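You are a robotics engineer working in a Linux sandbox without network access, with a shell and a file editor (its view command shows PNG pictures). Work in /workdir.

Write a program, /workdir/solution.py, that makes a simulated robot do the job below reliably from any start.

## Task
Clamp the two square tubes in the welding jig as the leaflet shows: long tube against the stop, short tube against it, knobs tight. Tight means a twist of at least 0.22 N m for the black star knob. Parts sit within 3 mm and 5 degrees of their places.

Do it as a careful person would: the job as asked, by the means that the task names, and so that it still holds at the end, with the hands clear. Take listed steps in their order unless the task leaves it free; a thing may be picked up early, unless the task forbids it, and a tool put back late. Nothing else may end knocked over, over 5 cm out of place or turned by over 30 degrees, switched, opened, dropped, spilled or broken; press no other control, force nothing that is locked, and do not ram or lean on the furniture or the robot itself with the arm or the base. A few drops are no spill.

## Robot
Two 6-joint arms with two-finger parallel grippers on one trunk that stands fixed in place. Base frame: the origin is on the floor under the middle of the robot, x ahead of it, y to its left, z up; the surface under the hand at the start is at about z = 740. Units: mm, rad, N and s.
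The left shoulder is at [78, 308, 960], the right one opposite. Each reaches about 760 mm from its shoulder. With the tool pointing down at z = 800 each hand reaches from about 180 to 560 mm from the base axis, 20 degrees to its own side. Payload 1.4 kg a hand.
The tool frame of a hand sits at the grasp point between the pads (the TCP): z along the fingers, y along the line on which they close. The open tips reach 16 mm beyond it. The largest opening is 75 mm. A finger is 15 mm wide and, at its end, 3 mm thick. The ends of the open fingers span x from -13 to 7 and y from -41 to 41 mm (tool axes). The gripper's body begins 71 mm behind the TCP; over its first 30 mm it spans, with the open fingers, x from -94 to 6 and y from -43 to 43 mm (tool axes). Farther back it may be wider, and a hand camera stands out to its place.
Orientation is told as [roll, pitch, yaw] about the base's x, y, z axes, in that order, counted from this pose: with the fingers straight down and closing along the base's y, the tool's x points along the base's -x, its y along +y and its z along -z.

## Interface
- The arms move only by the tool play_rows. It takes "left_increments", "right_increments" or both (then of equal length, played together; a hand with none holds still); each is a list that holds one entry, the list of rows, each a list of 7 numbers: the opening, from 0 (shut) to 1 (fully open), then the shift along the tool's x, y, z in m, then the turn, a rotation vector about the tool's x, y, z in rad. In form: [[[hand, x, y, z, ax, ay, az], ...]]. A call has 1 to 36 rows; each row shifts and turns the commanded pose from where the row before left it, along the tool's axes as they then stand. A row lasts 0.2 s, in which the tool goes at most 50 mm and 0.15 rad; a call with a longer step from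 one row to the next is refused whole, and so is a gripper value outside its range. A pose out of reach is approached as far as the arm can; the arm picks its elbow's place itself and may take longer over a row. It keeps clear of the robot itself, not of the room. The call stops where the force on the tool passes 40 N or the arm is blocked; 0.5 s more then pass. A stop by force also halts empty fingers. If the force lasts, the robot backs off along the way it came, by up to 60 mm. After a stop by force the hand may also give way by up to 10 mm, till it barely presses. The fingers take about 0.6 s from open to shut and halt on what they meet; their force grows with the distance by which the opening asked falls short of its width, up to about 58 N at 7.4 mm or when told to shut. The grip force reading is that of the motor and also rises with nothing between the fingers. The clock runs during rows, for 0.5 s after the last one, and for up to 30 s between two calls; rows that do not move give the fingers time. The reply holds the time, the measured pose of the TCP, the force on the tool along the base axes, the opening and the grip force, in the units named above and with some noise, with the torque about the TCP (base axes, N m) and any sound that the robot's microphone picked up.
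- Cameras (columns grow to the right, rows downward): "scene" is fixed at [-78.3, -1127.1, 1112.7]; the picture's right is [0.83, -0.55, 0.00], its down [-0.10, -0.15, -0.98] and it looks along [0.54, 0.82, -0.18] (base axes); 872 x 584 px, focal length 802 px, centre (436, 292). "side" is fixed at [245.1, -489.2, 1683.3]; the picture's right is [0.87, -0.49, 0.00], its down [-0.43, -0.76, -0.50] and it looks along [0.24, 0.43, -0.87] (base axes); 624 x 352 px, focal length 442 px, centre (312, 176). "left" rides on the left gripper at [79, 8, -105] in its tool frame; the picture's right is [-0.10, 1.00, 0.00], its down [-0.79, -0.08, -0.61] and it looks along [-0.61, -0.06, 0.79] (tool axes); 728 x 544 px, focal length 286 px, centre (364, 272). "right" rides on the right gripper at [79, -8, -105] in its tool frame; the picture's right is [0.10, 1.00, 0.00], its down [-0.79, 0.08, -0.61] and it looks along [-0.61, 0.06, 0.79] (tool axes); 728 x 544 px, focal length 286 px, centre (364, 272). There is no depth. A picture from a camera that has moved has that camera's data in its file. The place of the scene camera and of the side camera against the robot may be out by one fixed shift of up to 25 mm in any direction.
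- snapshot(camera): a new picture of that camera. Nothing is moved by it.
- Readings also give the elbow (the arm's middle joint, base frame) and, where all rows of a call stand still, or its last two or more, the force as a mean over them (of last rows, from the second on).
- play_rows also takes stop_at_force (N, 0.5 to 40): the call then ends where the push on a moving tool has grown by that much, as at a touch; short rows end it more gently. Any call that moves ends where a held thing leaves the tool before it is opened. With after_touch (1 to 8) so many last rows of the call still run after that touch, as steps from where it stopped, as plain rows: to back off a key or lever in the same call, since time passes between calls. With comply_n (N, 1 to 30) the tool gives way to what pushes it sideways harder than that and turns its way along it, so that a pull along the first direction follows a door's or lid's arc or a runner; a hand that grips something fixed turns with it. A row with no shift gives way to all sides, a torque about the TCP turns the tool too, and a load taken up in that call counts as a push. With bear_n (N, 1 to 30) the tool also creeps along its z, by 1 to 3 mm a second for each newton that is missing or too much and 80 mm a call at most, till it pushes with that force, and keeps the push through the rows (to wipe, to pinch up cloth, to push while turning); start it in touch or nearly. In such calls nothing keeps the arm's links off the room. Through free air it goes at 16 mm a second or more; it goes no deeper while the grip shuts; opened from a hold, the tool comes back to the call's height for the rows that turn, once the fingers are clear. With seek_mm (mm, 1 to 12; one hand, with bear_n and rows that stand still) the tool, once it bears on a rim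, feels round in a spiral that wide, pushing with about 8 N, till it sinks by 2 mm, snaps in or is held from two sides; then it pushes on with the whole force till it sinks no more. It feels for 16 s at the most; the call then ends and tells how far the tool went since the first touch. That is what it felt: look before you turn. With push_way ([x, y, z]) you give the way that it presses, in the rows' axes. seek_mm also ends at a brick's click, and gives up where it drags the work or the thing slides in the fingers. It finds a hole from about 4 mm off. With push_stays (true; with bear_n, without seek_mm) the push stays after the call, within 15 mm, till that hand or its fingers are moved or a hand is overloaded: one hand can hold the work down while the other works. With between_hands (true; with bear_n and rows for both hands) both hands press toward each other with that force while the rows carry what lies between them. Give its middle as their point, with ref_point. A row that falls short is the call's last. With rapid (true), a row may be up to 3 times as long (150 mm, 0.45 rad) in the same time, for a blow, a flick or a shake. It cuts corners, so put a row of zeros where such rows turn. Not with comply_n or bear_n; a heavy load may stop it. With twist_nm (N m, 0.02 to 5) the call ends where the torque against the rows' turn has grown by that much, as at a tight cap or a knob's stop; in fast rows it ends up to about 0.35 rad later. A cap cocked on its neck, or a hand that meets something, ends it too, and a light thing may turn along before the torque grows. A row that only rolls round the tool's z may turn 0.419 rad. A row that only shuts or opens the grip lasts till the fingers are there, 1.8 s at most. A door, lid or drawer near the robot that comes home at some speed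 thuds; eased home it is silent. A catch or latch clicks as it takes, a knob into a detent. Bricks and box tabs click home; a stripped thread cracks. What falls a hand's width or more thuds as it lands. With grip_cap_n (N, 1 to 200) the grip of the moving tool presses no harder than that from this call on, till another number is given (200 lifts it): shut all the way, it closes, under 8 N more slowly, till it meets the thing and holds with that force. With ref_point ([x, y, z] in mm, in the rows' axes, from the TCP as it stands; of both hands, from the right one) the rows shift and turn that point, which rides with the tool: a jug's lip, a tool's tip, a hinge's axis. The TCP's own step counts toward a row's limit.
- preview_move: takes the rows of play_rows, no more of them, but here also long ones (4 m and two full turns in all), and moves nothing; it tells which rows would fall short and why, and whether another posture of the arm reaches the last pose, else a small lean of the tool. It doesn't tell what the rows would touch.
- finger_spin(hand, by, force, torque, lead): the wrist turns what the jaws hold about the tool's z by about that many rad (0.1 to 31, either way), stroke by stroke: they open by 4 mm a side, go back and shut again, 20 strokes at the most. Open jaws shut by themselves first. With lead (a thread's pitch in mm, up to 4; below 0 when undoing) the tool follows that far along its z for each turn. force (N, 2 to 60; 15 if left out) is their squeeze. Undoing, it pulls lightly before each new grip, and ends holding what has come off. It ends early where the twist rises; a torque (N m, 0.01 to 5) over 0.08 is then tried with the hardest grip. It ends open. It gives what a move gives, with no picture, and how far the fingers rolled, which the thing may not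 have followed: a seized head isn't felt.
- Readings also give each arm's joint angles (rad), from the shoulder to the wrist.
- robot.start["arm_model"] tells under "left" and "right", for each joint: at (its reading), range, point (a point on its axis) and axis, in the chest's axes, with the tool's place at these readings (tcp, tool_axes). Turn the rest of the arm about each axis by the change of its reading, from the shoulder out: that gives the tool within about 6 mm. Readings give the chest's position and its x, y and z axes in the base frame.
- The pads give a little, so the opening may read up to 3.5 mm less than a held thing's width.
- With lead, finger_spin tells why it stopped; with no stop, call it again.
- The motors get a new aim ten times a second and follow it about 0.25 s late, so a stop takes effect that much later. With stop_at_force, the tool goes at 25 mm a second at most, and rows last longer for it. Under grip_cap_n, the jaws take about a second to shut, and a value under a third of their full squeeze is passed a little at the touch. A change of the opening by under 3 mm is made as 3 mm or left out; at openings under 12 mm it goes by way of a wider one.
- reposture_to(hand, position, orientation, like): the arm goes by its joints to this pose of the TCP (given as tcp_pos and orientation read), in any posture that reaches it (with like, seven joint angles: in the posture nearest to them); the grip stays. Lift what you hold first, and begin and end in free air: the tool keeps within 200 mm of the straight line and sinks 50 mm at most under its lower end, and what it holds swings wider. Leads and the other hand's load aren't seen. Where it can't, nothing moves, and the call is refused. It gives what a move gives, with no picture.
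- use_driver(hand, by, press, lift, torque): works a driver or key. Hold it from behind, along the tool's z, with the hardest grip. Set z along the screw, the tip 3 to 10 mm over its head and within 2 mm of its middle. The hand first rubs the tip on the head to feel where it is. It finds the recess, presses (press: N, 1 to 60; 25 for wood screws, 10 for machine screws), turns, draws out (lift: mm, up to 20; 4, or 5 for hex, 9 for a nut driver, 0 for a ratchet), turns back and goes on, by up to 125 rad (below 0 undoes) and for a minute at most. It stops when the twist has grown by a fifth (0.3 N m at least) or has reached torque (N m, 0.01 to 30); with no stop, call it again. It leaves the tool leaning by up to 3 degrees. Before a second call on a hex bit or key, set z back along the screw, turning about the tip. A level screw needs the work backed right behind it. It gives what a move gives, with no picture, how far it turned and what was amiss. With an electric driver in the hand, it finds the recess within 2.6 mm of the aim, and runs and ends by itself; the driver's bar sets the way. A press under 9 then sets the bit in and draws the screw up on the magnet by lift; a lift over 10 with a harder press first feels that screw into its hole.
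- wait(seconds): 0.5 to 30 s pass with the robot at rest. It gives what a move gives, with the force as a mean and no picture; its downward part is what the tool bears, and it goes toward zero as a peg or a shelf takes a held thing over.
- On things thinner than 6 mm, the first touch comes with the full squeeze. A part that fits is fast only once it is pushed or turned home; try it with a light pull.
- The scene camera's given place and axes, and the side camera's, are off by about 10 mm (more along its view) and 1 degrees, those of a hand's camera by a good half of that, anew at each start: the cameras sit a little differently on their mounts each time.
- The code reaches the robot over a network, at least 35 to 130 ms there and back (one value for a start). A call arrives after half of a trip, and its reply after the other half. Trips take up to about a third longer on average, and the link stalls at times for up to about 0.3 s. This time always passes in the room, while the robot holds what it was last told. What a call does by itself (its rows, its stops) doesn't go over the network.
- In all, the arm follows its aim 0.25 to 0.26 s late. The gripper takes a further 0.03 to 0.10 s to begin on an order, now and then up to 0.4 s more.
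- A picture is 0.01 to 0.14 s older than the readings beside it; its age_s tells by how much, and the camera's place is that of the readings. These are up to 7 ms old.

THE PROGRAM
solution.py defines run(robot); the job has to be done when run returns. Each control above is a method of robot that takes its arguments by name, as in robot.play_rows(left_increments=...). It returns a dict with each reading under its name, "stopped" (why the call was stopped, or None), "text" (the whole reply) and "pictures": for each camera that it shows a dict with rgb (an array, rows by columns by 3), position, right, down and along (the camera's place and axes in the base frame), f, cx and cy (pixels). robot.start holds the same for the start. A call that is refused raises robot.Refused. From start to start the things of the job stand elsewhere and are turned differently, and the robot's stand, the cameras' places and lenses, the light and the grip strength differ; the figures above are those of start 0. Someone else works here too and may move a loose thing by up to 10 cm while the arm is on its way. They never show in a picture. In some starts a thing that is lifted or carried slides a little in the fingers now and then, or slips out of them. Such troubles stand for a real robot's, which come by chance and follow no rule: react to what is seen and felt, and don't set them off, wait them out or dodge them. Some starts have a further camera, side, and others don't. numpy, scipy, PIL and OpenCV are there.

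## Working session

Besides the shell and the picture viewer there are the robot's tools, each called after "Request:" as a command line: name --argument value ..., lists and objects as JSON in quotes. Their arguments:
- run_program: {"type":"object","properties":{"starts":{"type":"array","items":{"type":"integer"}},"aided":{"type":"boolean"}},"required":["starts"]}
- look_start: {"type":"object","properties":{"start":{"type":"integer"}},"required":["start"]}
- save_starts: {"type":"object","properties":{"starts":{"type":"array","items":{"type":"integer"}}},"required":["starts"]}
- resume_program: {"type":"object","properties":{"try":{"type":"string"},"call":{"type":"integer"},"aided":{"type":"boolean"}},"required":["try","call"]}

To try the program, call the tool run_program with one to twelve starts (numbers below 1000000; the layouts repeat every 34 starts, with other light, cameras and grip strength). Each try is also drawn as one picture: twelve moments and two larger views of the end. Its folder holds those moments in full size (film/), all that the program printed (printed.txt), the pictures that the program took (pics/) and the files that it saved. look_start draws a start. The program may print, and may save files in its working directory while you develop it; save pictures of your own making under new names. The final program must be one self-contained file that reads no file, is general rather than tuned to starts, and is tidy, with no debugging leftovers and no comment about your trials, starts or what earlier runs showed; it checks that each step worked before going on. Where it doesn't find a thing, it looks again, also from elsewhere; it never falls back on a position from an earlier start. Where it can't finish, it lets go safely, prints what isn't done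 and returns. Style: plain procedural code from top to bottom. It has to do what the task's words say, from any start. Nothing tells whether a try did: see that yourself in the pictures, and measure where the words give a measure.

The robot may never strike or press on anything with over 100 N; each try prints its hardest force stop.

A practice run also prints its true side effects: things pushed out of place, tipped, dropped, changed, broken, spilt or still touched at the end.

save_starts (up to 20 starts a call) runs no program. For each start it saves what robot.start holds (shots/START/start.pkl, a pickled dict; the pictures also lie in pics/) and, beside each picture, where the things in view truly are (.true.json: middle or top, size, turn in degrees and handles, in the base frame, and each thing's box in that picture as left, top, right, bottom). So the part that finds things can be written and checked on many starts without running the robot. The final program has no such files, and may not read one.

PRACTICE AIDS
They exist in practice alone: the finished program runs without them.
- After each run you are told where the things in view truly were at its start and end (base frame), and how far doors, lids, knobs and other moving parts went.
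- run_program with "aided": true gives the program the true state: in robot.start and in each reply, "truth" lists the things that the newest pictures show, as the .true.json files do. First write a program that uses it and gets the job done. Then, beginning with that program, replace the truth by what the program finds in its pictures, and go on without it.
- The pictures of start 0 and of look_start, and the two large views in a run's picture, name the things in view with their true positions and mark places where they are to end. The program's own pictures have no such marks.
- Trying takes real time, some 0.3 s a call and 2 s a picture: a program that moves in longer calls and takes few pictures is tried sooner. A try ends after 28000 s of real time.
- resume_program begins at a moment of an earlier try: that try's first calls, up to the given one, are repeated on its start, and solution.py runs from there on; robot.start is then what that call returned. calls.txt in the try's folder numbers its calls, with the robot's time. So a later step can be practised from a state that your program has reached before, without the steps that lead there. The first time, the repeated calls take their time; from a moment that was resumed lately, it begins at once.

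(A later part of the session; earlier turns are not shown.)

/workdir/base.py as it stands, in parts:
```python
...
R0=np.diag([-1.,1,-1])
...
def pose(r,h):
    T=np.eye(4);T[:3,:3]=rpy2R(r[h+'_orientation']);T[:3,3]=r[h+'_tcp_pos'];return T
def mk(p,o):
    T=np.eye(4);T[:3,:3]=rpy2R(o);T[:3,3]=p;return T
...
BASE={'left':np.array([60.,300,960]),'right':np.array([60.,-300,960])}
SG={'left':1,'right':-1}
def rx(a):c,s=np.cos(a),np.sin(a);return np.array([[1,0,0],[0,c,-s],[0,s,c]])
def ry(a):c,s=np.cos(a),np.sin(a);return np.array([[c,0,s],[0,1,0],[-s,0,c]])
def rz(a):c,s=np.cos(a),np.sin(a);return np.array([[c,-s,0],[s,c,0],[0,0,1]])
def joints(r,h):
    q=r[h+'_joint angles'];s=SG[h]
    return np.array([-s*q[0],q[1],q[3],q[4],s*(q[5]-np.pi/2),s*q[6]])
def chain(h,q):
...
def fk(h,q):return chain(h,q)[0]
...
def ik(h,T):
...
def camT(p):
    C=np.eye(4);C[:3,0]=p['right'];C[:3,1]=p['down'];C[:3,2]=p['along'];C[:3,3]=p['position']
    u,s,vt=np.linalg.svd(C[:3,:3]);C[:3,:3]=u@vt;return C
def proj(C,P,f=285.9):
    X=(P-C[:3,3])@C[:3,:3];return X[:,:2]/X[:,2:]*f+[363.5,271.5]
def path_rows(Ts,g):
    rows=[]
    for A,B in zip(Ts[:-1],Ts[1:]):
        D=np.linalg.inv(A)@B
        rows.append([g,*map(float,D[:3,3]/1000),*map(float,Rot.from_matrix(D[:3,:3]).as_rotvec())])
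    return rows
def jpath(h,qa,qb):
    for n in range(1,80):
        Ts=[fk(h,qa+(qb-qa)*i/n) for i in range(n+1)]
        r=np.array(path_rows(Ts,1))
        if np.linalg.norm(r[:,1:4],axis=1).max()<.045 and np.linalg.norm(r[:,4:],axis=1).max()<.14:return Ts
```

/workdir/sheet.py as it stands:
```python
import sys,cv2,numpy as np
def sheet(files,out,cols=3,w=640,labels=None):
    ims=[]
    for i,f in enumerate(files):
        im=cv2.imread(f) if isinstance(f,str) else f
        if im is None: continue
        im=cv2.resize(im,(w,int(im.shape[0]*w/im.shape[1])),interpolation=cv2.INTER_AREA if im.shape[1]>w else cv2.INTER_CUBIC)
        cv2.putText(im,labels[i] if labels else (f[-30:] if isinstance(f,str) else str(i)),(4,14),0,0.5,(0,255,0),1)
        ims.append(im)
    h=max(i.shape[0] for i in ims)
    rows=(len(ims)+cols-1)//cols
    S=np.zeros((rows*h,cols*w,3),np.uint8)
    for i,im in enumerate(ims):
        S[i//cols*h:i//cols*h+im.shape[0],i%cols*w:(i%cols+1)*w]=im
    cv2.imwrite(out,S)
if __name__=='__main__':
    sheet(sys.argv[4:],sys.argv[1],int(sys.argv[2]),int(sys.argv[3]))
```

Request:
run_program --starts '[8,3,18]' --aided true

```text
start 8: the program ran to its end; ended at 270 s after 184 calls; force stops 0; side effects: none; picture: runs/005_start8/film.png
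truly, at the start (base frame, mm): fixture plate middle [390.0, 30.0, 781.0], turned -90.0 degrees; blue tube cradle middle [477.0, 431.0, 760.0], turned -11.0 degrees; blue tube cradle middle [208.0, 343.0, 760.0], turned 47.0 degrees; blue tube cradle middle [370.0, 330.0, 762.0], turned -90.0 degrees; blue tube cradle middle [370.0, 250.0, 762.0], turned -90.0 degrees; orange end stop middle [604.0, 296.0, 765.0], turned 174.0 degrees; long square tube middle [477.0, -259.0, 770.0], turned -65.0 degrees; short square tube middle [399.0, -252.0, 770.0], turned -84.0 degrees; red clamp bridge middle [334.0, -259.0, 778.0], turned -84.0 degrees; black star knob middle [233.0, -210.0, 772.0], turned -25.0 degrees; black star knob middle [299.0, -379.0, 772.0], turned -93.0 degrees; tube board middle [354.0, -257.0, 749.0], turned -84.0 degrees; locator rack middle [370.0, 290.0, 749.0], turned -90.0 degrees
truly, at the end (base frame, mm): fixture plate middle [390.0, 30.0, 781.0], turned -90.0 degrees; blue tube cradle middle [477.0, 431.0, 760.0], turned -11.0 degrees; blue tube cradle middle [208.0, 343.0, 760.0], turned 47.0 degrees; blue tube cradle middle [370.0, 330.0, 762.0], turned -90.0 degrees; blue tube cradle middle [370.0, 250.0, 762.0], turned -90.0 degrees; orange end stop middle [604.0, 296.0, 765.0], turned 174.0 degrees; long square tube middle [477.0, -259.0, 770.0], turned -65.0 degrees; short square tube middle [399.0, -252.0, 770.0], turned -84.0 degrees; red clamp bridge middle [334.0, -259.0, 778.0], turned -84.0 degrees; black star knob middle [233.0, -210.0, 772.0], turned -25.0 degrees; black star knob middle [299.0, -379.0, 772.0], turned -93.0 degrees; locator rack middle [370.0, 290.0, 749.0], turned -90.0 degrees; tube board middle [354.0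, -257.0, 749.0], turned -84.0 degrees

start 3: the program ran to its end; ended at 275 s after 184 calls; force stops 0; side effects: none; picture: runs/005_start3/film.png
truly, at the start (base frame, mm): fixture plate middle [440.0, 30.0, 781.0], turned -90.0 degrees; blue tube cradle middle [299.0, 418.0, 760.0], turned -158.0 degrees; blue tube cradle middle [256.0, -78.0, 760.0], turned 110.0 degrees; blue tube cradle middle [420.0, 330.0, 762.0], turned -90.0 degrees; blue tube cradle middle [420.0, 250.0, 762.0], turned -90.0 degrees; orange end stop middle [665.0, 302.0, 765.0], turned -33.0 degrees; long square tube middle [516.0, -261.0, 770.0], turned -92.0 degrees; short square tube middle [451.0, -259.0, 770.0], turned -92.0 degrees; red clamp bridge middle [387.0, -256.0, 778.0], turned -92.0 degrees; black star knob middle [240.0, -195.0, 757.0], turned 83.0 degrees; black star knob middle [315.0, -332.0, 772.0], turned -104.0 degrees; tube board middle [407.0, -257.0, 749.0], turned -92.0 degrees; locator rack middle [420.0, 290.0, 749.0], turned -90.0 degrees
truly, at the end (base frame, mm): fixture plate middle [440.0, 30.0, 781.0], turned -90.0 degrees; blue tube cradle middle [299.0, 418.0, 760.0], turned -158.0 degrees; blue tube cradle middle [256.0, -78.0, 760.0], turned 110.0 degrees; blue tube cradle middle [420.0, 330.0, 762.0], turned -90.0 degrees; blue tube cradle middle [420.0, 250.0, 762.0], turned -90.0 degrees; orange end stop middle [665.0, 302.0, 765.0], turned -33.0 degrees; long square tube middle [516.0, -261.0, 770.0], turned -92.0 degrees; short square tube middle [451.0, -259.0, 770.0], turned -92.0 degrees; red clamp bridge middle [387.0, -256.0, 778.0], turned -92.0 degrees; black star knob middle [240.0, -195.0, 757.0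], turned 83.0 degrees; black star knob middle [315.0, -332.0, 772.0], turned -104.0 degrees; locator rack middle [420.0, 290.0, 749.0], turned -90.0 degrees; tube board middle [407.0, -257.0, 749.0], turned -92.0 degrees

start 18: the program ran to its end; ended at 283 s after 184 calls; force stops 0; side effects: none; picture: runs/005_start18/film.png
truly, at the start (base frame, mm): fixture plate middle [490.0, -20.0, 781.0], turned -90.0 degrees; blue tube cradle middle [318.0, 346.0, 760.0], turned -180.0 degrees; blue tube cradle middle [481.0, 378.0, 760.0], turned 164.0 degrees; blue tube cradle middle [470.0, 280.0, 762.0], turned -90.0 degrees; blue tube cradle middle [470.0, 200.0, 762.0], turned -90.0 degrees; orange end stop middle [724.0, 238.0, 765.0], turned -24.0 degrees; long square tube middle [645.0, -330.0, 764.0], turned -52.0 degrees; short square tube middle [508.0, -325.0, 770.0], turned -90.0 degrees; red clamp bridge middle [434.0, -361.0, 778.0], turned 119.0 degrees; black star knob middle [391.0, -229.0, 772.0], turned -42.0 degrees; black star knob middle [331.0, -389.0, 772.0], turned 156.0 degrees; locator rack middle [470.0, 240.0, 749.0], turned -90.0 degrees; tube board middle [463.0, -324.0, 749.0], turned -90.0 degrees
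truly, at the end (base frame, mm): fixture plate middle [490.0, -20.0, 781.0], turned -90.0 degrees; blue tube cradle middle [318.0, 346.0, 760.0], turned -180.0 degrees; blue tube cradle middle [481.0, 378.0, 760.0], turned 164.0 degrees; blue tube cradle middle [470.0, 280.0, 762.0], turned -90.0 degrees; blue tube cradle middle [470.0, 200.0, 762.0], turned -90.0 degrees; orange end stop middle [724.0, 238.0, 765.0], turned -24.0 degrees; long square tube middle [645.0, -330.0, 764.0], turned -52.0 degrees; short square tube middle [508.0, -325.0, 770.0], turned -90.0 degrees; red clamp bridge middle [434.0, -361.0, 778.0], turned 119.0 degrees; black star knob middle [391.0, -229.0, 772.0], turned -42.0 degrees; black star knob middle [331.0, -389.0, 772.0], turned 156.0 degrees; tube board middle [463.0, -324.0, 749.0], turned -90.0 degrees; locator rack middle [470.0, 240.0, 749.0], turned -90.0 degrees
```

```bash
cd /workdir; ls runs; df -h . | tail -1
```

```text
002_start1
004_start8
005_start18
005_start3
005_start8
/dev/vda        252G  2.1G   80G   3% /
```

```bash
cd /workdir; cat runs/005_start8/printed.txt | head; cat > a4.py <<'E'
from base import *
import sys
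from scipy.optimize import least_squares
np.set_printoptions(suppress=True,precision=2,linewidth=200)
def pnp(p,pl):
    H=np.array([[x,y,0] for x in(-50,0,50) for y in(-100,-50,0,50,100)])+pl
    C=camT(p);im=p['rgb']
    g=im.astype(np.float32).max(2)
    bg=cv2.morphologyEx(g,cv2.MORPH_CLOSE,np.ones((31,31),np.uint8))
    m=(g<0.55*bg).astype(np.uint8)
    n,lab,st,cen=cv2.connectedComponentsWithStats(m)
    cen=cen[(st[:,4]>30)&(st[:,4]<900)]
    uv=proj(C,H)
    def upd(x):
        D=C.copy();D[:3,:3]=Rot.from_rotvec(x[:3]).as_matrix()@C[:3,:3];D[:3,3]+=x[3:6];return D
    best=None
    for a in uv:
      for b in cen:
        if np.linalg.norm(a-b)<35:
            d=np.linalg.norm((uv+b-a)[:,None]-cen[None],axis=2);sc=np.minimum(d.min(1),12).sum()
            if best is None or sc<best[0]:best=(sc,d)
    d=best[1];ok=d.min(1)<12;q=cen[d.argmin(1)]
    for it in range(3):
        if ok.sum()<7:return None
        s=least_squares(lambda x:(proj(upd(x),H[ok])-q[ok]).ravel(),np.zeros(6),loss='soft_l1',f_scale=0.2)
        D=upd(s.x);d=np.linalg.norm(proj(D,H)[:,None]-cen[None],axis=2);ok=d.min(1)<[3,.8,.8][it];q=cen[d.argmin(1)]
    if ok.sum()<8:return None
    return D
if __name__=='__main__':
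  out={}
  for s in(8,3,18):
    pl,L=pickle.load(open(f'runs/005_start{s}/log.pkl','rb'))
    o=[]
    for e in L:
        D=pnp(e['pic'],pl)
        o.append(dict(h=e['h'],cq=e['cq'],prev=e['prev'],q=joints(e['r'],e['h']),T=pose(e['r'],e['h']),C=camT(e['pic']),D=D,F=e['r'][e['h']+'_wrist_force']))
    out[s]=o;print(s,sum(e['D'] is not None for e in o))
  pickle.dump(out,open('cal.pkl','wb'))
  for h in BASE:
    o=[e for s in out for e in out[s] if e['h']==h]
    M=np.array([np.linalg.inv(e['T'])@e['C'] for e in o]);print(M.mean(0).round(4).tolist(),M.std(0)[:3,3])
    E=np.array([(e['q']-e['cq'])*np.sign(e['cq']-e['prev']) for e in o]);E0=np.array([(e['q']-e['cq']) for e in o])
    print('lag mrad',E.mean(0)*1e3,E.std(0)*1e3,E0.mean(0)*1e3,E0.std(0)*1e3)
    for s in out:
        oo=[e for e in out[s] if e['h']==h and e['D'] is not None]
        X=[]
        for e in oo:
            Tt=e['D']@np.linalg.inv(M.mean(0));Tr=e['C']@np.linalg.inv(M.mean(0))
            X.append([*(Tt-Tr)[:3,3],*np.degrees(Rot.from_matrix(Tt[:3,:3]@Tr[:3,:3].T).as_rotvec())])
        X=np.array(X);print(s,h,X.mean(0),X.std(0))
E
python3 a4.py
```

```text
8 88
3 89
18 88
[[-0.0975, -0.787, -0.6092, 79.3765], [0.9952, -0.0772, -0.0595, 7.7133], [-0.0003, -0.6121, 0.7908, -105.1684], [0.0, 0.0, 0.0, 1.0]] [0.47 0.51 0.33]
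lag mrad [-1.6  -5.71 -4.09 -4.35 -3.75 -3.46] [3.37 5.64 9.59 6.05 2.8  4.33] [-0.02 -0.92  1.35 -0.64 -0.17  1.42] [ 3.74  7.97 10.34  7.43  4.67  5.36]
8 left [ 0.02  6.13 -9.58  0.17  2.89  0.07] [2.71 4.77 3.83 1.26 0.42 0.58]
3 left [  1.12   3.1  -11.13  -0.68   2.18   0.73] [2.92 3.72 3.9  0.91 0.52 0.54]
18 left [-3.78  3.37  4.24  0.57  0.3  -1.48] [3.61 4.02 2.2  0.33 0.59 0.21]
[[0.0974, -0.7869, -0.6093, 79.0118], [0.9952, 0.0769, 0.0597, -7.8994], [-0.0001, -0.6122, 0.7907, -104.7679], [0.0, 0.0, 0.0, 1.0]] [0.46 0.44 0.28]
lag mrad [-1.79 -6.06 -4.38 -3.83 -3.91 -3.38] [3.33 4.63 8.26 6.06 2.8  3.93] [ 0.52 -1.18  1.58 -0.21  0.15 -0.08] [3.75 7.53 9.22 7.17 4.81 5.18]
8 right [-4.35  4.58 -3.73 -0.77 -0.14  4.41] [4.93 4.62 4.21 1.37 1.21 0.35]
3 right [-3.31  5.74 -8.45  1.02 -1.02  0.09] [1.65 2.46 2.01 0.28 0.4  0.2 ]
18 right [ 0.55  2.65 -6.87 -1.13 -1.1  -2.66] [4.09 2.9  1.57 0.84 0.98 0.38]
```

```bash
cd /workdir; cat > a5.py <<'E'
from base import *
np.set_printoptions(suppress=True,precision=2,linewidth=220)
out=pickle.load(open('cal.pkl','rb'))
def mount(h):
    M=np.eye(4);s=SG[h];M[:3,3]=[79.2,7.8*s,-105];R=np.array([[-.0975*s,-.787,-.6092],[.9952,-.077*s,-.0596*s],[0,-.6121,.7908]]);u,_,v=np.linalg.svd(R);M[:3,:3]=u@v;return M
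def grav(h,q):
    T,P,A=chain(h,q)
    ms=[(1.4,(P[1]+P[2])/2,2),(1.0,(P[2]+P[3])/2,3),(.45,P[4],4),(.35,P[4]+T[:3,2]*25,5),(.7,P[4]+T[:3,2]*80,6)]
    tau=np.zeros(6)
    for m,c,n in ms:
        for j in range(n):tau[j]+=np.cross(c-P[j],[0,0,-9.81*m])@A[j]/1000
    return tau
def feats(e):
    h=e['h'];T,P,A=chain(h,e['q']);Tr=e['T'];Tt=e['D']@np.linalg.inv(mount(h))
    c=T[:3,3]
    y=np.r_[(Tt-Tr)[:3,3],150*Rot.from_matrix(Tt[:3,:3]@Tr[:3,:3].T).as_rotvec()]
    J=np.array([np.r_[np.cross(A[j],c-P[j]),150*A[j]] for j in range(6)]).T*np.pi/180
    tau=grav(h,e['q']);sg=np.sign(e['cq']-e['prev'])
    R=T[:3,:3];cam=(T@mount(h))[:3,3]
    F={'off':J,'cam':np.array([np.r_[R[:,i],0,0,0] for i in range(3)]+[np.r_[np.cross(R[:,i],c-cam),150*R[:,i]]*np.pi/180 for i in range(3)]).T,
       'z':np.eye(6)[:,2:3],'flex':J[:,1:5]*tau[1:5],'back':J*sg,'basexy':np.eye(6)[:,:2],
       'tilt':np.array([np.r_[np.cross(a,c-P[0]),150*a] for a in np.eye(3)[:2]]).T*np.pi/180,
       'gain':J*(e['q']-[0,.8,1.5,1,0,0]),'gsign':J[:,3:5]*np.tanh(tau[3:5]/.05)}
    return y,F
if __name__=='__main__':
 for keys in(['off','cam','z'],['off','cam','z','flex'],['off','cam','z','flex','back'],['off','cam','z','flex','back','basexy','tilt'],['off','cam','z','flex','back','gain'],['off','cam','z','flex','back','gsign']):
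  print(keys)
  for s in out:
   for h in BASE:
    D=[feats(e) for e in out[s] if e['h']==h and e['D'] is not None]
    y=np.concatenate([d[0] for d in D]);A=np.vstack([np.hstack([d[1][k] for k in keys]) for d in D])
    w=np.ones(len(y))
    for it in range(5):
        x=np.linalg.solve((A.T*w)@A+.01*np.eye(A.shape[1]),(A.T*w)@y);r=y-A@x;w=1/(1+(r/1.5)**2)
    r=r.reshape(-1,6)
    print(s,h[0],1.48*np.median(abs(r),0),*(([x[:6],x[6:12],x[12:13],x[13:17],x[17:23],x[23:]]) if len(keys)>4 else []))
E
python3 a5.py
```

```text
['off', 'cam', 'z']
8 l [1.44 1.87 2.08 0.59 0.78 0.59]
8 r [0.94 1.03 2.37 0.95 0.8  0.63]
3 l [1.19 1.73 1.98 0.6  0.58 0.57]
3 r [1.03 1.45 1.69 0.43 0.86 0.62]
18 l [0.58 0.75 0.53 0.56 0.44 0.49]
18 r [0.55 1.05 1.09 0.53 0.68 0.61]
['off', 'cam', 'z', 'flex']
8 l [1.13 1.59 1.67 0.58 0.72 0.59]
8 r [0.89 0.79 2.29 1.04 0.8  0.59]
3 l [1.28 1.53 1.86 0.59 0.64 0.58]
3 r [0.67 1.58 0.88 0.7  0.54 0.6 ]
18 l [0.37 0.61 0.48 0.3  0.25 0.53]
18 r [0.5  1.06 0.8  0.61 0.49 0.59]
['off', 'cam', 'z', 'flex', 'back']
8 l [1.02 1.77 1.55 0.57 0.66 0.48] [ 1.59  1.37 -1.02  1.59 -2.1  -0.62] [2.74 0.23 5.32 0.37 0.38 0.5 ] [1.13] [-0.04  0.1   0.2   0.01] [-0.1  -0.09 -0.09 -0.11 -0.05 -0.02] []
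8 r [0.81 0.73 1.67 0.94 0.75 0.53] [-0.18 -0.23 -0.47 -0.04  0.96  0.26] [ 1.18  1.95 -1.9   0.11  0.36 -4.61] [-3.4] [ 0.08  0.08  0.31 -0.22] [-0.1  -0.19  0.02 -0.03 -0.08  0.05] []
3 l [1.14 1.3  2.19 0.58 0.7  0.48] [ 1.28 -0.08  0.73  0.08 -2.24  0.26] [-3.55 -0.52  5.92 -0.2   0.55  0.38] [-0.08] [ 0.02  0.03  0.18 -0.08] [-0.06 -0.12 -0.07  0.02  0.01 -0.04] []
3 r [0.77 1.51 0.85 0.64 0.58 0.54] [ 0.5  -2.16  1.49 -1.52  0.33 -1.14] [ 2.51  0.71  3.28  0.17  0.09 -0.73] [-8.33] [ 0.12 -0.08  0.05  0.1 ] [-0.05 -0.03 -0.01  0.01 -0.09 -0.09] []
18 l [0.54 0.43 0.57 0.29 0.31 0.23] [ 0.03  0.24 -0.45  0.14  0.   -0.99] [ 5.36  0.51 -7.29  0.52 -0.18  0.62] [1.29] [0.02 0.07 0.34 0.64] [-0.1  -0.03 -0.    0.   -0.07 -0.08] []
18 r [0.43 0.93 0.72 0.53 0.37 0.31] [ 0.65 -1.5   0.35 -1.13 -2.05 -3.93] [-1.32  2.37  4.17  0.75 -0.02 -0.98] [-3.33] [ 0.08  0.17  0.01 -0.03] [-0.08 -0.07 -0.02 -0.04 -0.05 -0.05] []
['off', 'cam', 'z', 'flex', 'back', 'basexy', 'tilt']
8 l [0.48 0.42 0.32 0.31 0.31 0.31] [ 0.62  0.11  0.01  1.77 -2.65  0.22] [ 2.39 -0.07  3.43  0.21  0.35  0.27] [-2.83] [0.05 0.05 0.42 0.82] [-0.1  -0.07  0.01 -0.06 -0.06 -0.03] [ 8.64  3.16  0.28 -0.83]
8 r [0.5  0.57 0.33 0.26 0.3  0.28] [-0.49  0.99 -0.34  0.06  1.81  0.46] [ 1.22  1.76 -0.09 -0.02  0.38 -4.42] [-2.33] [0.02 0.05 0.42 0.99] [-0.07  0.02  0.04 -0.02 -0.03 -0.03] [-0.19  0.4  -0.22 -1.4 ]
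3 l [0.43 0.58 0.31 0.23 0.25 0.24] [ 0.53  0.38  0.42  0.41 -2.95  0.96] [-3.71 -0.75  7.06 -0.29  0.44  0.15] [-1.89] [0.04 0.07 0.46 0.9 ] [-0.09 -0.02  0.03 -0.02 -0.07 -0.05] [ 4.95  5.    0.2  -1.34]
3 r [0.38 0.58 0.3  0.18 0.26 0.25] [-0.11  0.25 -0.14 -1.92  0.65 -0.71] [ 2.91  0.5   7.67  0.03  0.15 -0.76] [-1.13] [0.03 0.05 0.3  0.71] [-0.09 -0.02  0.01  0.   -0.06 -0.04] [-6.91 -0.55 -0.03 -0.6 ]
18 l [0.37 0.44 0.35 0.24 0.21 0.25] [ 0.05 -0.02  0.01  0.33 -0.14 -0.96] [ 5.29  0.5  -7.91  0.52 -0.21  0.61] [-0.81] [0.03 0.02 0.35 0.84] [-0.09 -0.03  0.    0.   -0.08 -0.09] [ 1.3  -0.86  0.01 -0.3 ]
18 r [0.43 0.72 0.44 0.19 0.26 0.29] [ 0.57  0.24  0.05 -1.27 -1.68 -3.9 ] [-1.13  2.31  6.85  0.72 -0.08 -0.92] [-0.41] [0.04 0.17 0.31 1.02] [-0.1  -0.04  0.01 -0.02 -0.05 -0.03] [-1.53 -1.1   0.21 -1.19]
['off', 'cam', 'z', 'flex', 'back', 'gain']
8 l [1.07 1.67 1.66 0.53 0.76 0.45] [ 1.5   5.31 -2.66  1.69 -2.09 -0.65] [2.61 0.25 4.9  0.38 0.38 0.46] [0.54] [-0.39  0.41 -0.01  0.09] [-0.1  -0.08 -0.09 -0.1  -0.04 -0.03] [-0.12  2.66 -0.05 -0.2  -0.03  0.01]
8 r [0.75 0.74 1.61 0.84 0.7  0.51] [-0.35 -2.33  0.1   0.07  0.96  0.24] [ 1.45  1.94 -1.21  0.12  0.35 -4.6 ] [-3.53] [ 0.27 -0.06  0.54  6.78] [-0.13 -0.17  0.01 -0.04 -0.11  0.08] [ 0.23 -1.21  0.21  0.2   4.31 -0.08]
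3 l [1.34 1.31 1.95 0.57 0.71 0.49] [ 1.27 -0.25  1.07 -0.13 -2.24  0.25] [-3.52 -0.51  5.87 -0.19  0.55  0.37] [0.69] [ 0.03 -0.    0.21  0.58] [-0.06 -0.1  -0.04  0.01  0.01 -0.03] [-0.01 -0.3  -0.21 -0.07  0.4  -0.01]
3 r [0.76 1.02 0.86 0.54 0.65 0.52] [ 0.04 -3.51  2.66 -1.61  0.34 -1.09] [ 2.98  0.64  5.46  0.19  0.1  -0.69] [-6.42] [ 0.23 -0.28  0.16 -0.43] [-0.12 -0.03 -0.01  0.01 -0.12 -0.09] [ 0.67 -0.86 -0.2  -0.29 -0.13 -0.05]
18 l [0.44 0.38 0.47 0.21 0.29 0.23] [-0.01  1.3  -0.87 -0.1   0.   -0.98] [ 5.37  0.51 -7.41  0.52 -0.19  0.62] [2.2] [-0.07  0.18  0.47 -0.54] [-0.1  -0.03 -0.   -0.   -0.07 -0.09] [-0.06  0.69  0.11  0.37 -0.71  0.01]
18 r [0.45 0.79 0.68 0.46 0.42 0.44] [ 0.45 -2.5   1.13 -1.24 -2.05 -3.92] [-1.09  2.36  5.43  0.76 -0.03 -1.  ] [-2.13] [0.16 0.04 0.25 3.7 ] [-0.11 -0.06 -0.01 -0.04 -0.08 -0.06] [ 0.35 -0.57  0.    0.09  2.34  0.04]
['off', 'cam', 'z', 'flex', 'back', 'gsign']
8 l [0.96 1.75 1.55 0.59 0.66 0.48] [ 1.59  1.38 -1.    1.57 -2.1  -0.63] [2.74 0.24 5.29 0.37 0.38 0.49] [1.16] [-0.04  0.09  0.14 -0.06] [-0.1  -0.09 -0.09 -0.1  -0.05 -0.02] [0.04 0.02]
8 r [0.79 0.66 1.67 0.9  0.73 0.56] [-0.18 -0.24 -0.71 -0.11  0.95  0.27] [ 1.19  1.94 -1.81  0.11  0.37 -4.6 ] [-3.09] [ 0.08  0.14 -0.02  0.34] [-0.1  -0.19  0.02 -0.02 -0.09  0.05] [ 0.18 -0.13]
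3 l [1.01 1.44 2.02 0.67 0.63 0.49] [ 1.28  0.06  0.73 -0.12 -2.24  0.27] [-3.49 -0.53  5.52 -0.21  0.56  0.39] [0.12] [ 0.02  0.03 -0.15 -0.57] [-0.06 -0.12 -0.07  0.    0.02 -0.03] [0.28 0.11]
3 r [0.87 1.48 0.89 0.7  0.6  0.52] [ 0.5  -2.16  1.39 -1.59  0.33 -1.14] [ 2.5   0.71  3.27  0.15  0.09 -0.73] [-8.4] [ 0.12 -0.07 -0.08 -0.64] [-0.05 -0.04 -0.01 -0.   -0.06 -0.08] [0.17 0.19]
18 l [0.56 0.42 0.57 0.25 0.3  0.21] [ 0.03  0.24 -0.43  0.12  0.01 -0.99] [ 5.36  0.51 -7.27  0.52 -0.18  0.62] [1.33] [0.02 0.07 0.32 0.4 ] [-0.1  -0.03 -0.   -0.   -0.07 -0.08] [0.02 0.06]
18 r [0.49 0.85 0.73 0.63 0.33 0.34] [ 0.67 -1.49  0.24 -1.23 -2.05 -3.91] [-1.33  2.34  4.22  0.76 -0.03 -0.94] [-3.22] [ 0.07  0.2  -0.15 -0.29] [-0.09 -0.07 -0.03 -0.04 -0.04 -0.05] [0.17 0.07]
```

```bash
cd /workdir; python3 -c "
import cv2
from sheet import sheet
S=list(range(1,25))
sheet([cv2.imread(f'shots/{s}/pics/000_right.png')[100:400,130:700] for s in S],'v/a.png',4,490,[str(s) for s in S])"
```

```text
(no output)
```

View /workdir/v/a.png

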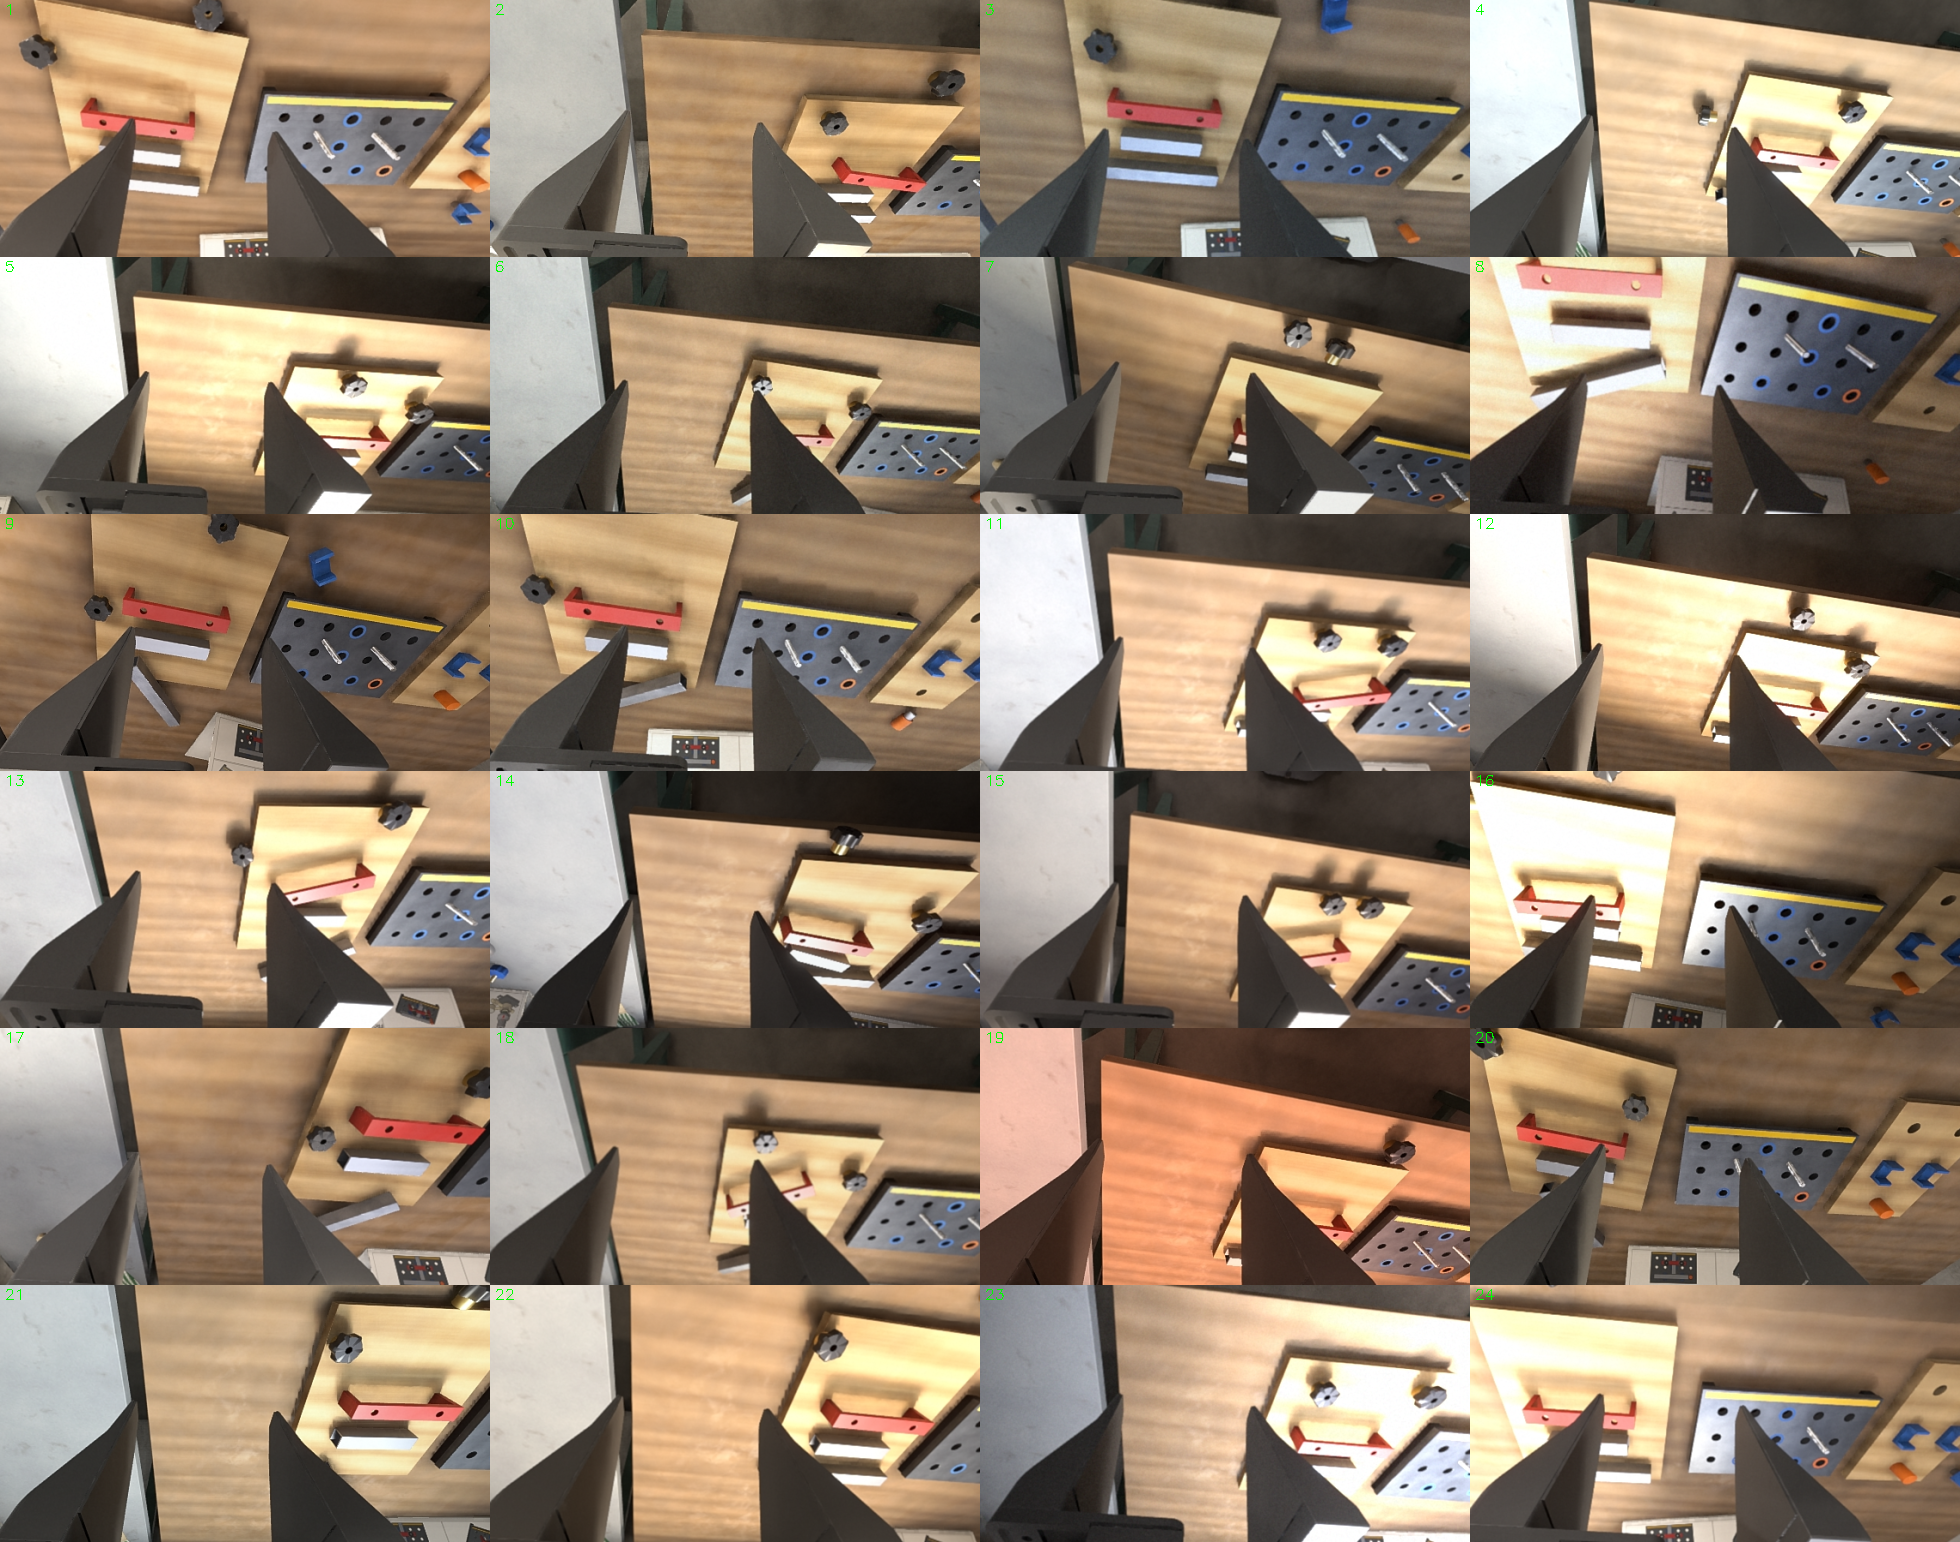

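```bash
cd /workdir; cat >> base.py <<'E'
def mount(h):
    M=np.eye(4);s=SG[h];M[:3,3]=[79.2,7.8*s,-105];R=np.array([[-.0975*s,-.787,-.6092],[.9952,-.077*s,-.0596*s],[0,-.6121,.7908]]);u,_,v=np.linalg.svd(R);M[:3,:3]=u@v;return M
E
cat base.py > solution.py; cat >> solution.py <<'E'
def run(robot):
    log=[]
    r=robot.start
    TR=r['truth']
    pl=np.array([t for t in TR if 'plate' in t['name']][0]['centre']);pl[2]=764
    rng=np.random.default_rng(1)
    cq={h:joints(r,h) for h in BASE}
    def go(h,q,g=1):
        Ts=jpath(h,cq[h],q)
        r=robot.play_rows(**{h+'_increments':[path_rows(Ts,g)]})
        cq[h]=q
        if r['stopped'] or 'short' in r['text']:print(r['text'])
        return r
    def shot(h,q,tag,g=1):
        prev=cq[h];r=go(h,q,g);s=robot.snapshot(camera=h)
        log.append(dict(h=h,cq=q,prev=prev,tag=tag,r={k:v for k,v in r.items() if k!='truth'},pic=s['pictures'][h]))
    def up(h):
        T=fk(h,cq[h]);
        for dz in(90,70,50,30):
            U=T.copy();U[2,3]+=dz;q=ik(h,U)
            if q is not None:go(h,q);return
    def views(h,c,tag,n,dist,low=815):
        cand=[]
        for i in range(4000):
            R=rz(rng.uniform(-2.8,2.8))@ry(rng.uniform(-.75,.7))@rx(rng.uniform(-.5,.5))@R0
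            M=mount(h);d=np.array([rng.uniform(-.2,.2),rng.uniform(-.62,-.4),1]);d/=np.linalg.norm(d)
            T=np.eye(4);T[:3,:3]=R;T[:3,3]=c-R@(M[:3,3]+M[:3,:3]@d*rng.uniform(*dist))
            pts=np.array([[0,45,16],[0,-45,16],[-94,45,-71],[-94,-45,-71],[100,0,-100]])@R.T+T[:3,3]
            q=ik(h,T)
            if q is None or q[2]<.5 or pts[:,2].min()<low or pts[:,0].min()<200:continue
            v=(T@M)[:3,3]-c;cand.append((q,v/np.linalg.norm(v)))
        ch=[max(cand,key=lambda e:e[1][2])]
        while len(ch)<n:ch.append(max(cand,key=lambda e:min(np.linalg.norm(e[1]-f[1]) for f in ch)))
        for q,v in ch:
            if min(P[2,3] for P in jpath(h,cq[h],q))<low:up(h)
            shot(h,q,tag)
        up(h)
    home=lambda h:go(h,ik(h,mk([280,450*SG[h],950],[0,0,0])))
    for h in BASE: home(h)
    for h in BASE:
        views(h,pl,'plate',10,(190,300),850)
        for t in TR:
            c=np.array(t['centre']);nm=t['name']
            if 'plate' in nm or 'board' in nm or 'rack' in nm or (c[1]>0)!=(h=='left') or c[2]==762:continue
            views(h,c,nm+str(c),5,(100,140) if 'tube' not in nm.split()[-1] and 'bridge' not in nm else (140,180),815 if h=='right' else 805)
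        q=ik(h,mk([400,260*SG[h],900],[0,0,0]))
        for g in(1,.75,.5,.25,0):shot(h,q,'open%g'%g,g)
        home(h)
    # the right hand as seen by the left camera
    for yaw,g in((1.57,1),(0,1),(-1.57,1),(0,.3)):
        go('right',ik('right',mk([400,-120,900],[0,0,yaw])),g)
        q=ik('left',mk([400,120,930],[0,-.5,-1.57]))
        shot('left',q,'hand%g'%yaw)
    home('left')
    h='right'
    q=ik(h,mk([420,-120,880],[0,0,0]));r=go(h,q)
    for j in range(6):
        s=[]
        for d in [.02,.002,.002,.002,-.004,-.004,-.004,-.004,-.004,-.004,-.002,.03]:
            q=q.copy();q[j]+=d;r=go(h,q);s.append((joints(r,h)-q)[j]*1e3)
        print(j,np.round(s,1))
    print(robot.wait(seconds=3)['text'],q)
    pickle.dump((pl,log),open('log.pkl','wb'))
E
```

```text
(no output)
```

Request:
run_program --starts '[3]' --aided true

```text
start 3: the program crashed; ended at 122 s after 77 calls; force stops 0; side effects: none; picture: runs/006_start3/film.png
truly, at the start (base frame, mm): fixture plate middle [440.0, 30.0, 781.0], turned -90.0 degrees; blue tube cradle middle [299.0, 418.0, 760.0], turned -158.0 degrees; blue tube cradle middle [256.0, -78.0, 760.0], turned 110.0 degrees; blue tube cradle middle [420.0, 330.0, 762.0], turned -90.0 degrees; blue tube cradle middle [420.0, 250.0, 762.0], turned -90.0 degrees; orange end stop middle [665.0, 302.0, 765.0], turned -33.0 degrees; long square tube middle [516.0, -261.0, 770.0], turned -92.0 degrees; short square tube middle [451.0, -259.0, 770.0], turned -92.0 degrees; red clamp bridge middle [387.0, -256.0, 778.0], turned -92.0 degrees; black star knob middle [240.0, -195.0, 757.0], turned 83.0 degrees; black star knob middle [315.0, -332.0, 772.0], turned -104.0 degrees; tube board middle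 [407.0, -257.0, 749.0], turned -92.0 degrees; locator rack middle [420.0, 290.0, 749.0], turned -90.0 degrees
truly, at the end (base frame, mm): fixture plate middle [440.0, 30.0, 781.0], turned -90.0 degrees; blue tube cradle middle [299.0, 418.0, 760.0], turned -158.0 degrees; blue tube cradle middle [256.0, -78.0, 760.0], turned 110.0 degrees; blue tube cradle middle [420.0, 330.0, 762.0], turned -90.0 degrees; blue tube cradle middle [420.0, 250.0, 762.0], turned -90.0 degrees; orange end stop middle [665.0, 302.0, 765.0], turned -33.0 degrees; long square tube middle [516.0, -261.0, 770.0], turned -92.0 degrees; short square tube middle [451.0, -259.0, 770.0], turned -92.0 degrees; red clamp bridge middle [387.0, -256.0, 778.0], turned -92.0 degrees; black star knob middle [240.0, -195.0, 757.0], turned 83.0 degrees; black star knob middle [315.0, -332.0, 772.0], turned -104.0 degrees; locator rack middle [420.0, 290.0, 749.0], turned -90.0 degrees; tube board middle [407.0, -257.0, 749.0], turned -92.0 degrees; leaflet middle [778.0, 18.0, 873.0], turned -82.0 degrees
Traceback (most recent call last):
  File "solution.py", line 110, in run
    views(h,c,nm+str(c),5,(100,140) if 'tube' not in nm.split()[-1] and 'bridge' not in nm else (140,180),815 if h=='right' else 805)
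    ~~~~~^^^^^^^^^^^^^^^^^^^^^^^^^^^^^^^^^^^^^^^^^^^^^^^^^^^^^^^^^^^^^^^^^^^^^^^^^^^^^^^^^^^^^^^^^^^^^^^^^^^^^^^^^^^^^^^^^^^^^^^^^^^^
  File "solution.py", line 97, in views
    ch=[max(cand,key=lambda e:e[1][2])]
        ~~~^^^^^^^^^^^^^^^^^^^^^^^^^^^
ValueError: max() iterable argument is empty
```

```bash
cd /workdir; python3 - <<'E'
s=open('solution.py').read()
s=s.replace("        ch=[max(cand","        if len(cand)<10:return views(h,c,tag,n,(dist[0]+30,dist[1]+30),low)\n        ch=[max(cand")
open('solution.py','w').write(s)
E
```

```text
(no output)
```

Request:
run_program --starts '[3]' --aided true

```text
start 3: the program ran to its end; ended at 365 s after 241 calls; force stops 0; side effects: none; picture: runs/007_start3/film.png
truly, at the start (base frame, mm): fixture plate middle [440.0, 30.0, 781.0], turned -90.0 degrees; blue tube cradle middle [299.0, 418.0, 760.0], turned -158.0 degrees; blue tube cradle middle [256.0, -78.0, 760.0], turned 110.0 degrees; blue tube cradle middle [420.0, 330.0, 762.0], turned -90.0 degrees; blue tube cradle middle [420.0, 250.0, 762.0], turned -90.0 degrees; orange end stop middle [665.0, 302.0, 765.0], turned -33.0 degrees; long square tube middle [516.0, -261.0, 770.0], turned -92.0 degrees; short square tube middle [451.0, -259.0, 770.0], turned -92.0 degrees; red clamp bridge middle [387.0, -256.0, 778.0], turned -92.0 degrees; black star knob middle [240.0, -195.0, 757.0], turned 83.0 degrees; black star knob middle [315.0, -332.0, 772.0], turned -104.0 degrees; tube board middle [407.0, -257.0, 749.0], turned -92.0 degrees; locator rack middle [420.0, 290.0, 749.0], turned -90.0 degrees
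truly, at the end (base frame, mm): fixture plate middle [440.0, 30.0, 781.0], turned -90.0 degrees; blue tube cradle middle [299.0, 418.0, 760.0], turned -158.0 degrees; blue tube cradle middle [256.0, -78.0, 760.0], turned 110.0 degrees; blue tube cradle middle [420.0, 330.0, 762.0], turned -90.0 degrees; blue tube cradle middle [420.0, 250.0, 762.0], turned -90.0 degrees; orange end stop middle [665.0, 302.0, 765.0], turned -33.0 degrees; long square tube middle [516.0, -261.0, 770.0], turned -92.0 degrees; short square tube middle [451.0, -259.0, 770.0], turned -92.0 degrees; red clamp bridge middle [386.0, -256.0, 778.0], turned -92.0 degrees; black star knob middle [240.0, -195.0, 757.0], turned 83.0 degrees; black star knob middle [315.0, -332.0, 772.0], turned -104.0 degrees; tube board middle [407.0, -257.0, 749.0], turned -92.0 degrees; locator rack middle [420.0, 290.0, 749.0], turned -90.0 degrees; leaflet middle [778.0, 18.0, 873.0], turned -82.0 degrees
solution.py:43: RuntimeWarning: invalid value encountered in arccos
  bend=np.arccos((d*d-264**2-L2**2)/(2*264*L2))
0 [-1.1 -1.1 -3.1 -3.1 -1.1  0.9  2.9  1.9  3.9  0.9  4.9 -0.1]
1 [-12.  -2.  -4.  -6.  -0.   2.   6.   5.   9.   6.   8. -10.]
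2 [ 2.6  2.6 10.6  8.6  4.6  2.6 -3.4  0.6 -2.4 -0.4  1.6  3.6]
3 [ -3.2  -5.2  -7.2  -9.2  -5.2   3.8   2.8   8.8   1.8   4.8  -7.2 -13.2]
4 [ -4.2  -8.2 -10.2 -12.2  -8.2  -4.2  -0.2   3.8  -1.2   2.8   4.8  -9.2]
5 [-7.9 -2.9 -4.9 -0.9  1.1 -1.9  2.1  1.1  5.1  3.1  5.1 -3.9]
time_s: 364.5
left_tcp_pos: [281.6, 449.4, 948.1]
left_orientation: [-0.002, -0.002, -0.003]
left_wrist_force: [-0.3, 0.1, 0.4]
left_mean force: [0.38, 0.07, -0.08]
left_ft_torque: [0.0, -0.02, 0.0]
left_gripper_width: 74.9
left_finger_force: 0.1
left_joint angles: [-0.513, 0.129, 0.0, 1.813, 1.197, 1.569, -0.515]
left_elbow: [107.0, 327.1, 1222.1]
right_tcp_pos: [395.2, -114.3, 863.6]
right_orientation: [-0.009, 0.096, 0.054]
right_wrist_force: [0.9, 1.1, 0.3]
right_mean force: [0.5, 0.07, 0.08]
right_ft_torque: [0.02, -0.01, -0.04]
right_gripper_width: 74.9
right_finger_force: 0.1
right_joint angles: [0.449, 0.745, 0.0, 1.286, 1.201, 1.543, 0.394]
right_elbow: [239.0, -213.9, 1153.9]
chest position: [-0.1, -0.0, 960.1]
chest axes: [[1.0, 0.0, 0.0], [0.0, 1.0, 0.0], [0.0, 0.0, 1.0]] [ 0.4491426   0.74500982  1.28136716  1.20521568  0.03       -0.3891426 ]
```

```bash
cd /workdir; cat runs/007_start3/printed.txt | grep -v "^left\|chest" | tail -40
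```

```text
solution.py:43: RuntimeWarning: invalid value encountered in arccos
  bend=np.arccos((d*d-264**2-L2**2)/(2*264*L2))
0 [-1.1 -1.1 -3.1 -3.1 -1.1  0.9  2.9  1.9  3.9  0.9  4.9 -0.1]
1 [-12.  -2.  -4.  -6.  -0.   2.   6.   5.   9.   6.   8. -10.]
2 [ 2.6  2.6 10.6  8.6  4.6  2.6 -3.4  0.6 -2.4 -0.4  1.6  3.6]
3 [ -3.2  -5.2  -7.2  -9.2  -5.2   3.8   2.8   8.8   1.8   4.8  -7.2 -13.2]
4 [ -4.2  -8.2 -10.2 -12.2  -8.2  -4.2  -0.2   3.8  -1.2   2.8   4.8  -9.2]
5 [-7.9 -2.9 -4.9 -0.9  1.1 -1.9  2.1  1.1  5.1  3.1  5.1 -3.9]
time_s: 364.5
right_tcp_pos: [395.2, -114.3, 863.6]
right_orientation: [-0.009, 0.096, 0.054]
right_wrist_force: [0.9, 1.1, 0.3]
right_mean force: [0.5, 0.07, 0.08]
right_ft_torque: [0.02, -0.01, -0.04]
right_gripper_width: 74.9
right_finger_force: 0.1
right_joint angles: [0.449, 0.745, 0.0, 1.286, 1.201, 1.543, 0.394]
right_elbow: [239.0, -213.9, 1153.9]
```

```bash
cd /workdir; cat > a6.py <<'E'
from base import *
from a4 import pnp
from a5 import feats,grav
from sheet import sheet
np.set_printoptions(suppress=True,precision=2,linewidth=220)
pl,L=pickle.load(open('runs/007_start3/log.pkl','rb'))
old=pickle.load(open('cal.pkl','rb'))[3]
keys=['off','cam','z','flex','back','basexy','tilt']
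V=[]
for e in L:
    V.append(dict(h=e['h'],cq=e['cq'],prev=e['prev'],q=joints(e['r'],e['h']),T=pose(e['r'],e['h']),C=camT(e['pic']),D=pnp(e['pic'],pl) if e['tag']=='plate' else None,tag=e['tag'],rgb=e['pic']['rgb'],w=e['r'][e['h']+'_gripper_width']))
for h in BASE:
    D=[feats(e) for e in old+V if e['h']==h and e['D'] is not None]
    y=np.concatenate([d[0] for d in D]);A=np.vstack([np.hstack([d[1][k] for k in keys]) for d in D])
    w=np.ones(len(y))
    for it in range(5):
        x=np.linalg.solve((A.T*w)@A+.01*np.eye(A.shape[1]),(A.T*w)@y);r=y-A@x;w=1/(1+(r/1.5)**2)
    print(h,r.reshape(-1,6)[-8:])
    for e in V:
        if e['h']!=h:continue
        if e['D'] is None:
            e['D']=e['C'];F=feats(e)[1];d=np.hstack([F[k] for k in keys])@x
            T=e['T'].copy();T[:3,3]+=d[:3];T[:3,:3]=Rot.from_rotvec(d[3:]/150).as_matrix()@T[:3,:3];e['D']=T@mount(h)
pickle.dump(V,open('geo.pkl','wb'))
def crops(name,half,out):
    ims=[]
    for i,e in enumerate(V):
        if name in e['tag']:
            c=np.array(e['tag'].split('[')[1][:-1].split(),float)
            # virtual upright camera looking at the part
            p=e['D'][:3,3];z=c-p;d=np.linalg.norm(z);z/=d;xx=np.cross(z,[0,0,1]);xx/=np.linalg.norm(xx);yy=np.cross(z,xx)
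            a,b=np.meshgrid(np.linspace(-half,half,390),np.linspace(-half,half,390))
            u=proj(e['D'],c+a.reshape(-1,1)*xx+b.reshape(-1,1)*yy).reshape(390,390,2).astype(np.float32)
            im=cv2.remap(e['rgb'],u[...,0],u[...,1],cv2.INTER_CUBIC)[...,::-1].astype(np.float32)
            ims.append(np.clip(255*(im/255)**.7,0,255).astype(np.uint8))
    return ims
sheet(crops('knob',30,0)+crops('cradle',32,0)[5:]+crops('stop',35,0),'v/a.png',5,390)
E
python3 a6.py
```

```text
left [[-0.63 -1.32 -0.11 -0.09 -0.36 -0.33]
 [ 0.3  -0.18 -0.33 -0.25 -0.24 -0.02]
 [ 0.05 -0.54  0.07  0.18  0.1  -0.24]
 [ 0.24 -0.27  0.11 -0.19 -0.83  0.17]
 [ 0.63  0.09 -0.3  -0.46 -0.14  0.09]
 [ 0.37  0.   -0.31  0.08  0.33  0.19]
 [-0.05 -0.32 -0.03 -0.12  0.02 -0.11]
 [ 0.14 -0.01 -0.18 -0.11 -0.02  0.21]]
right [[-0.31  0.34  0.43 -0.3   0.09  0.34]
 [ 0.7  -0.59 -0.51 -0.53  0.01 -0.5 ]
 [ 0.47  0.19 -0.15  0.15  0.12  0.11]
 [ 0.38 -0.73  0.05 -0.    0.02  0.05]
 [-0.5   0.08  0.09 -0.13 -0.3   0.05]
 [ 0.58 -0.57 -0.24 -0.23  0.25 -0.31]
 [ 0.09  0.17  0.13 -0.27 -0.13 -0.26]
 [ 0.3  -0.31 -0.05  0.07 -0.21 -0.18]]
```

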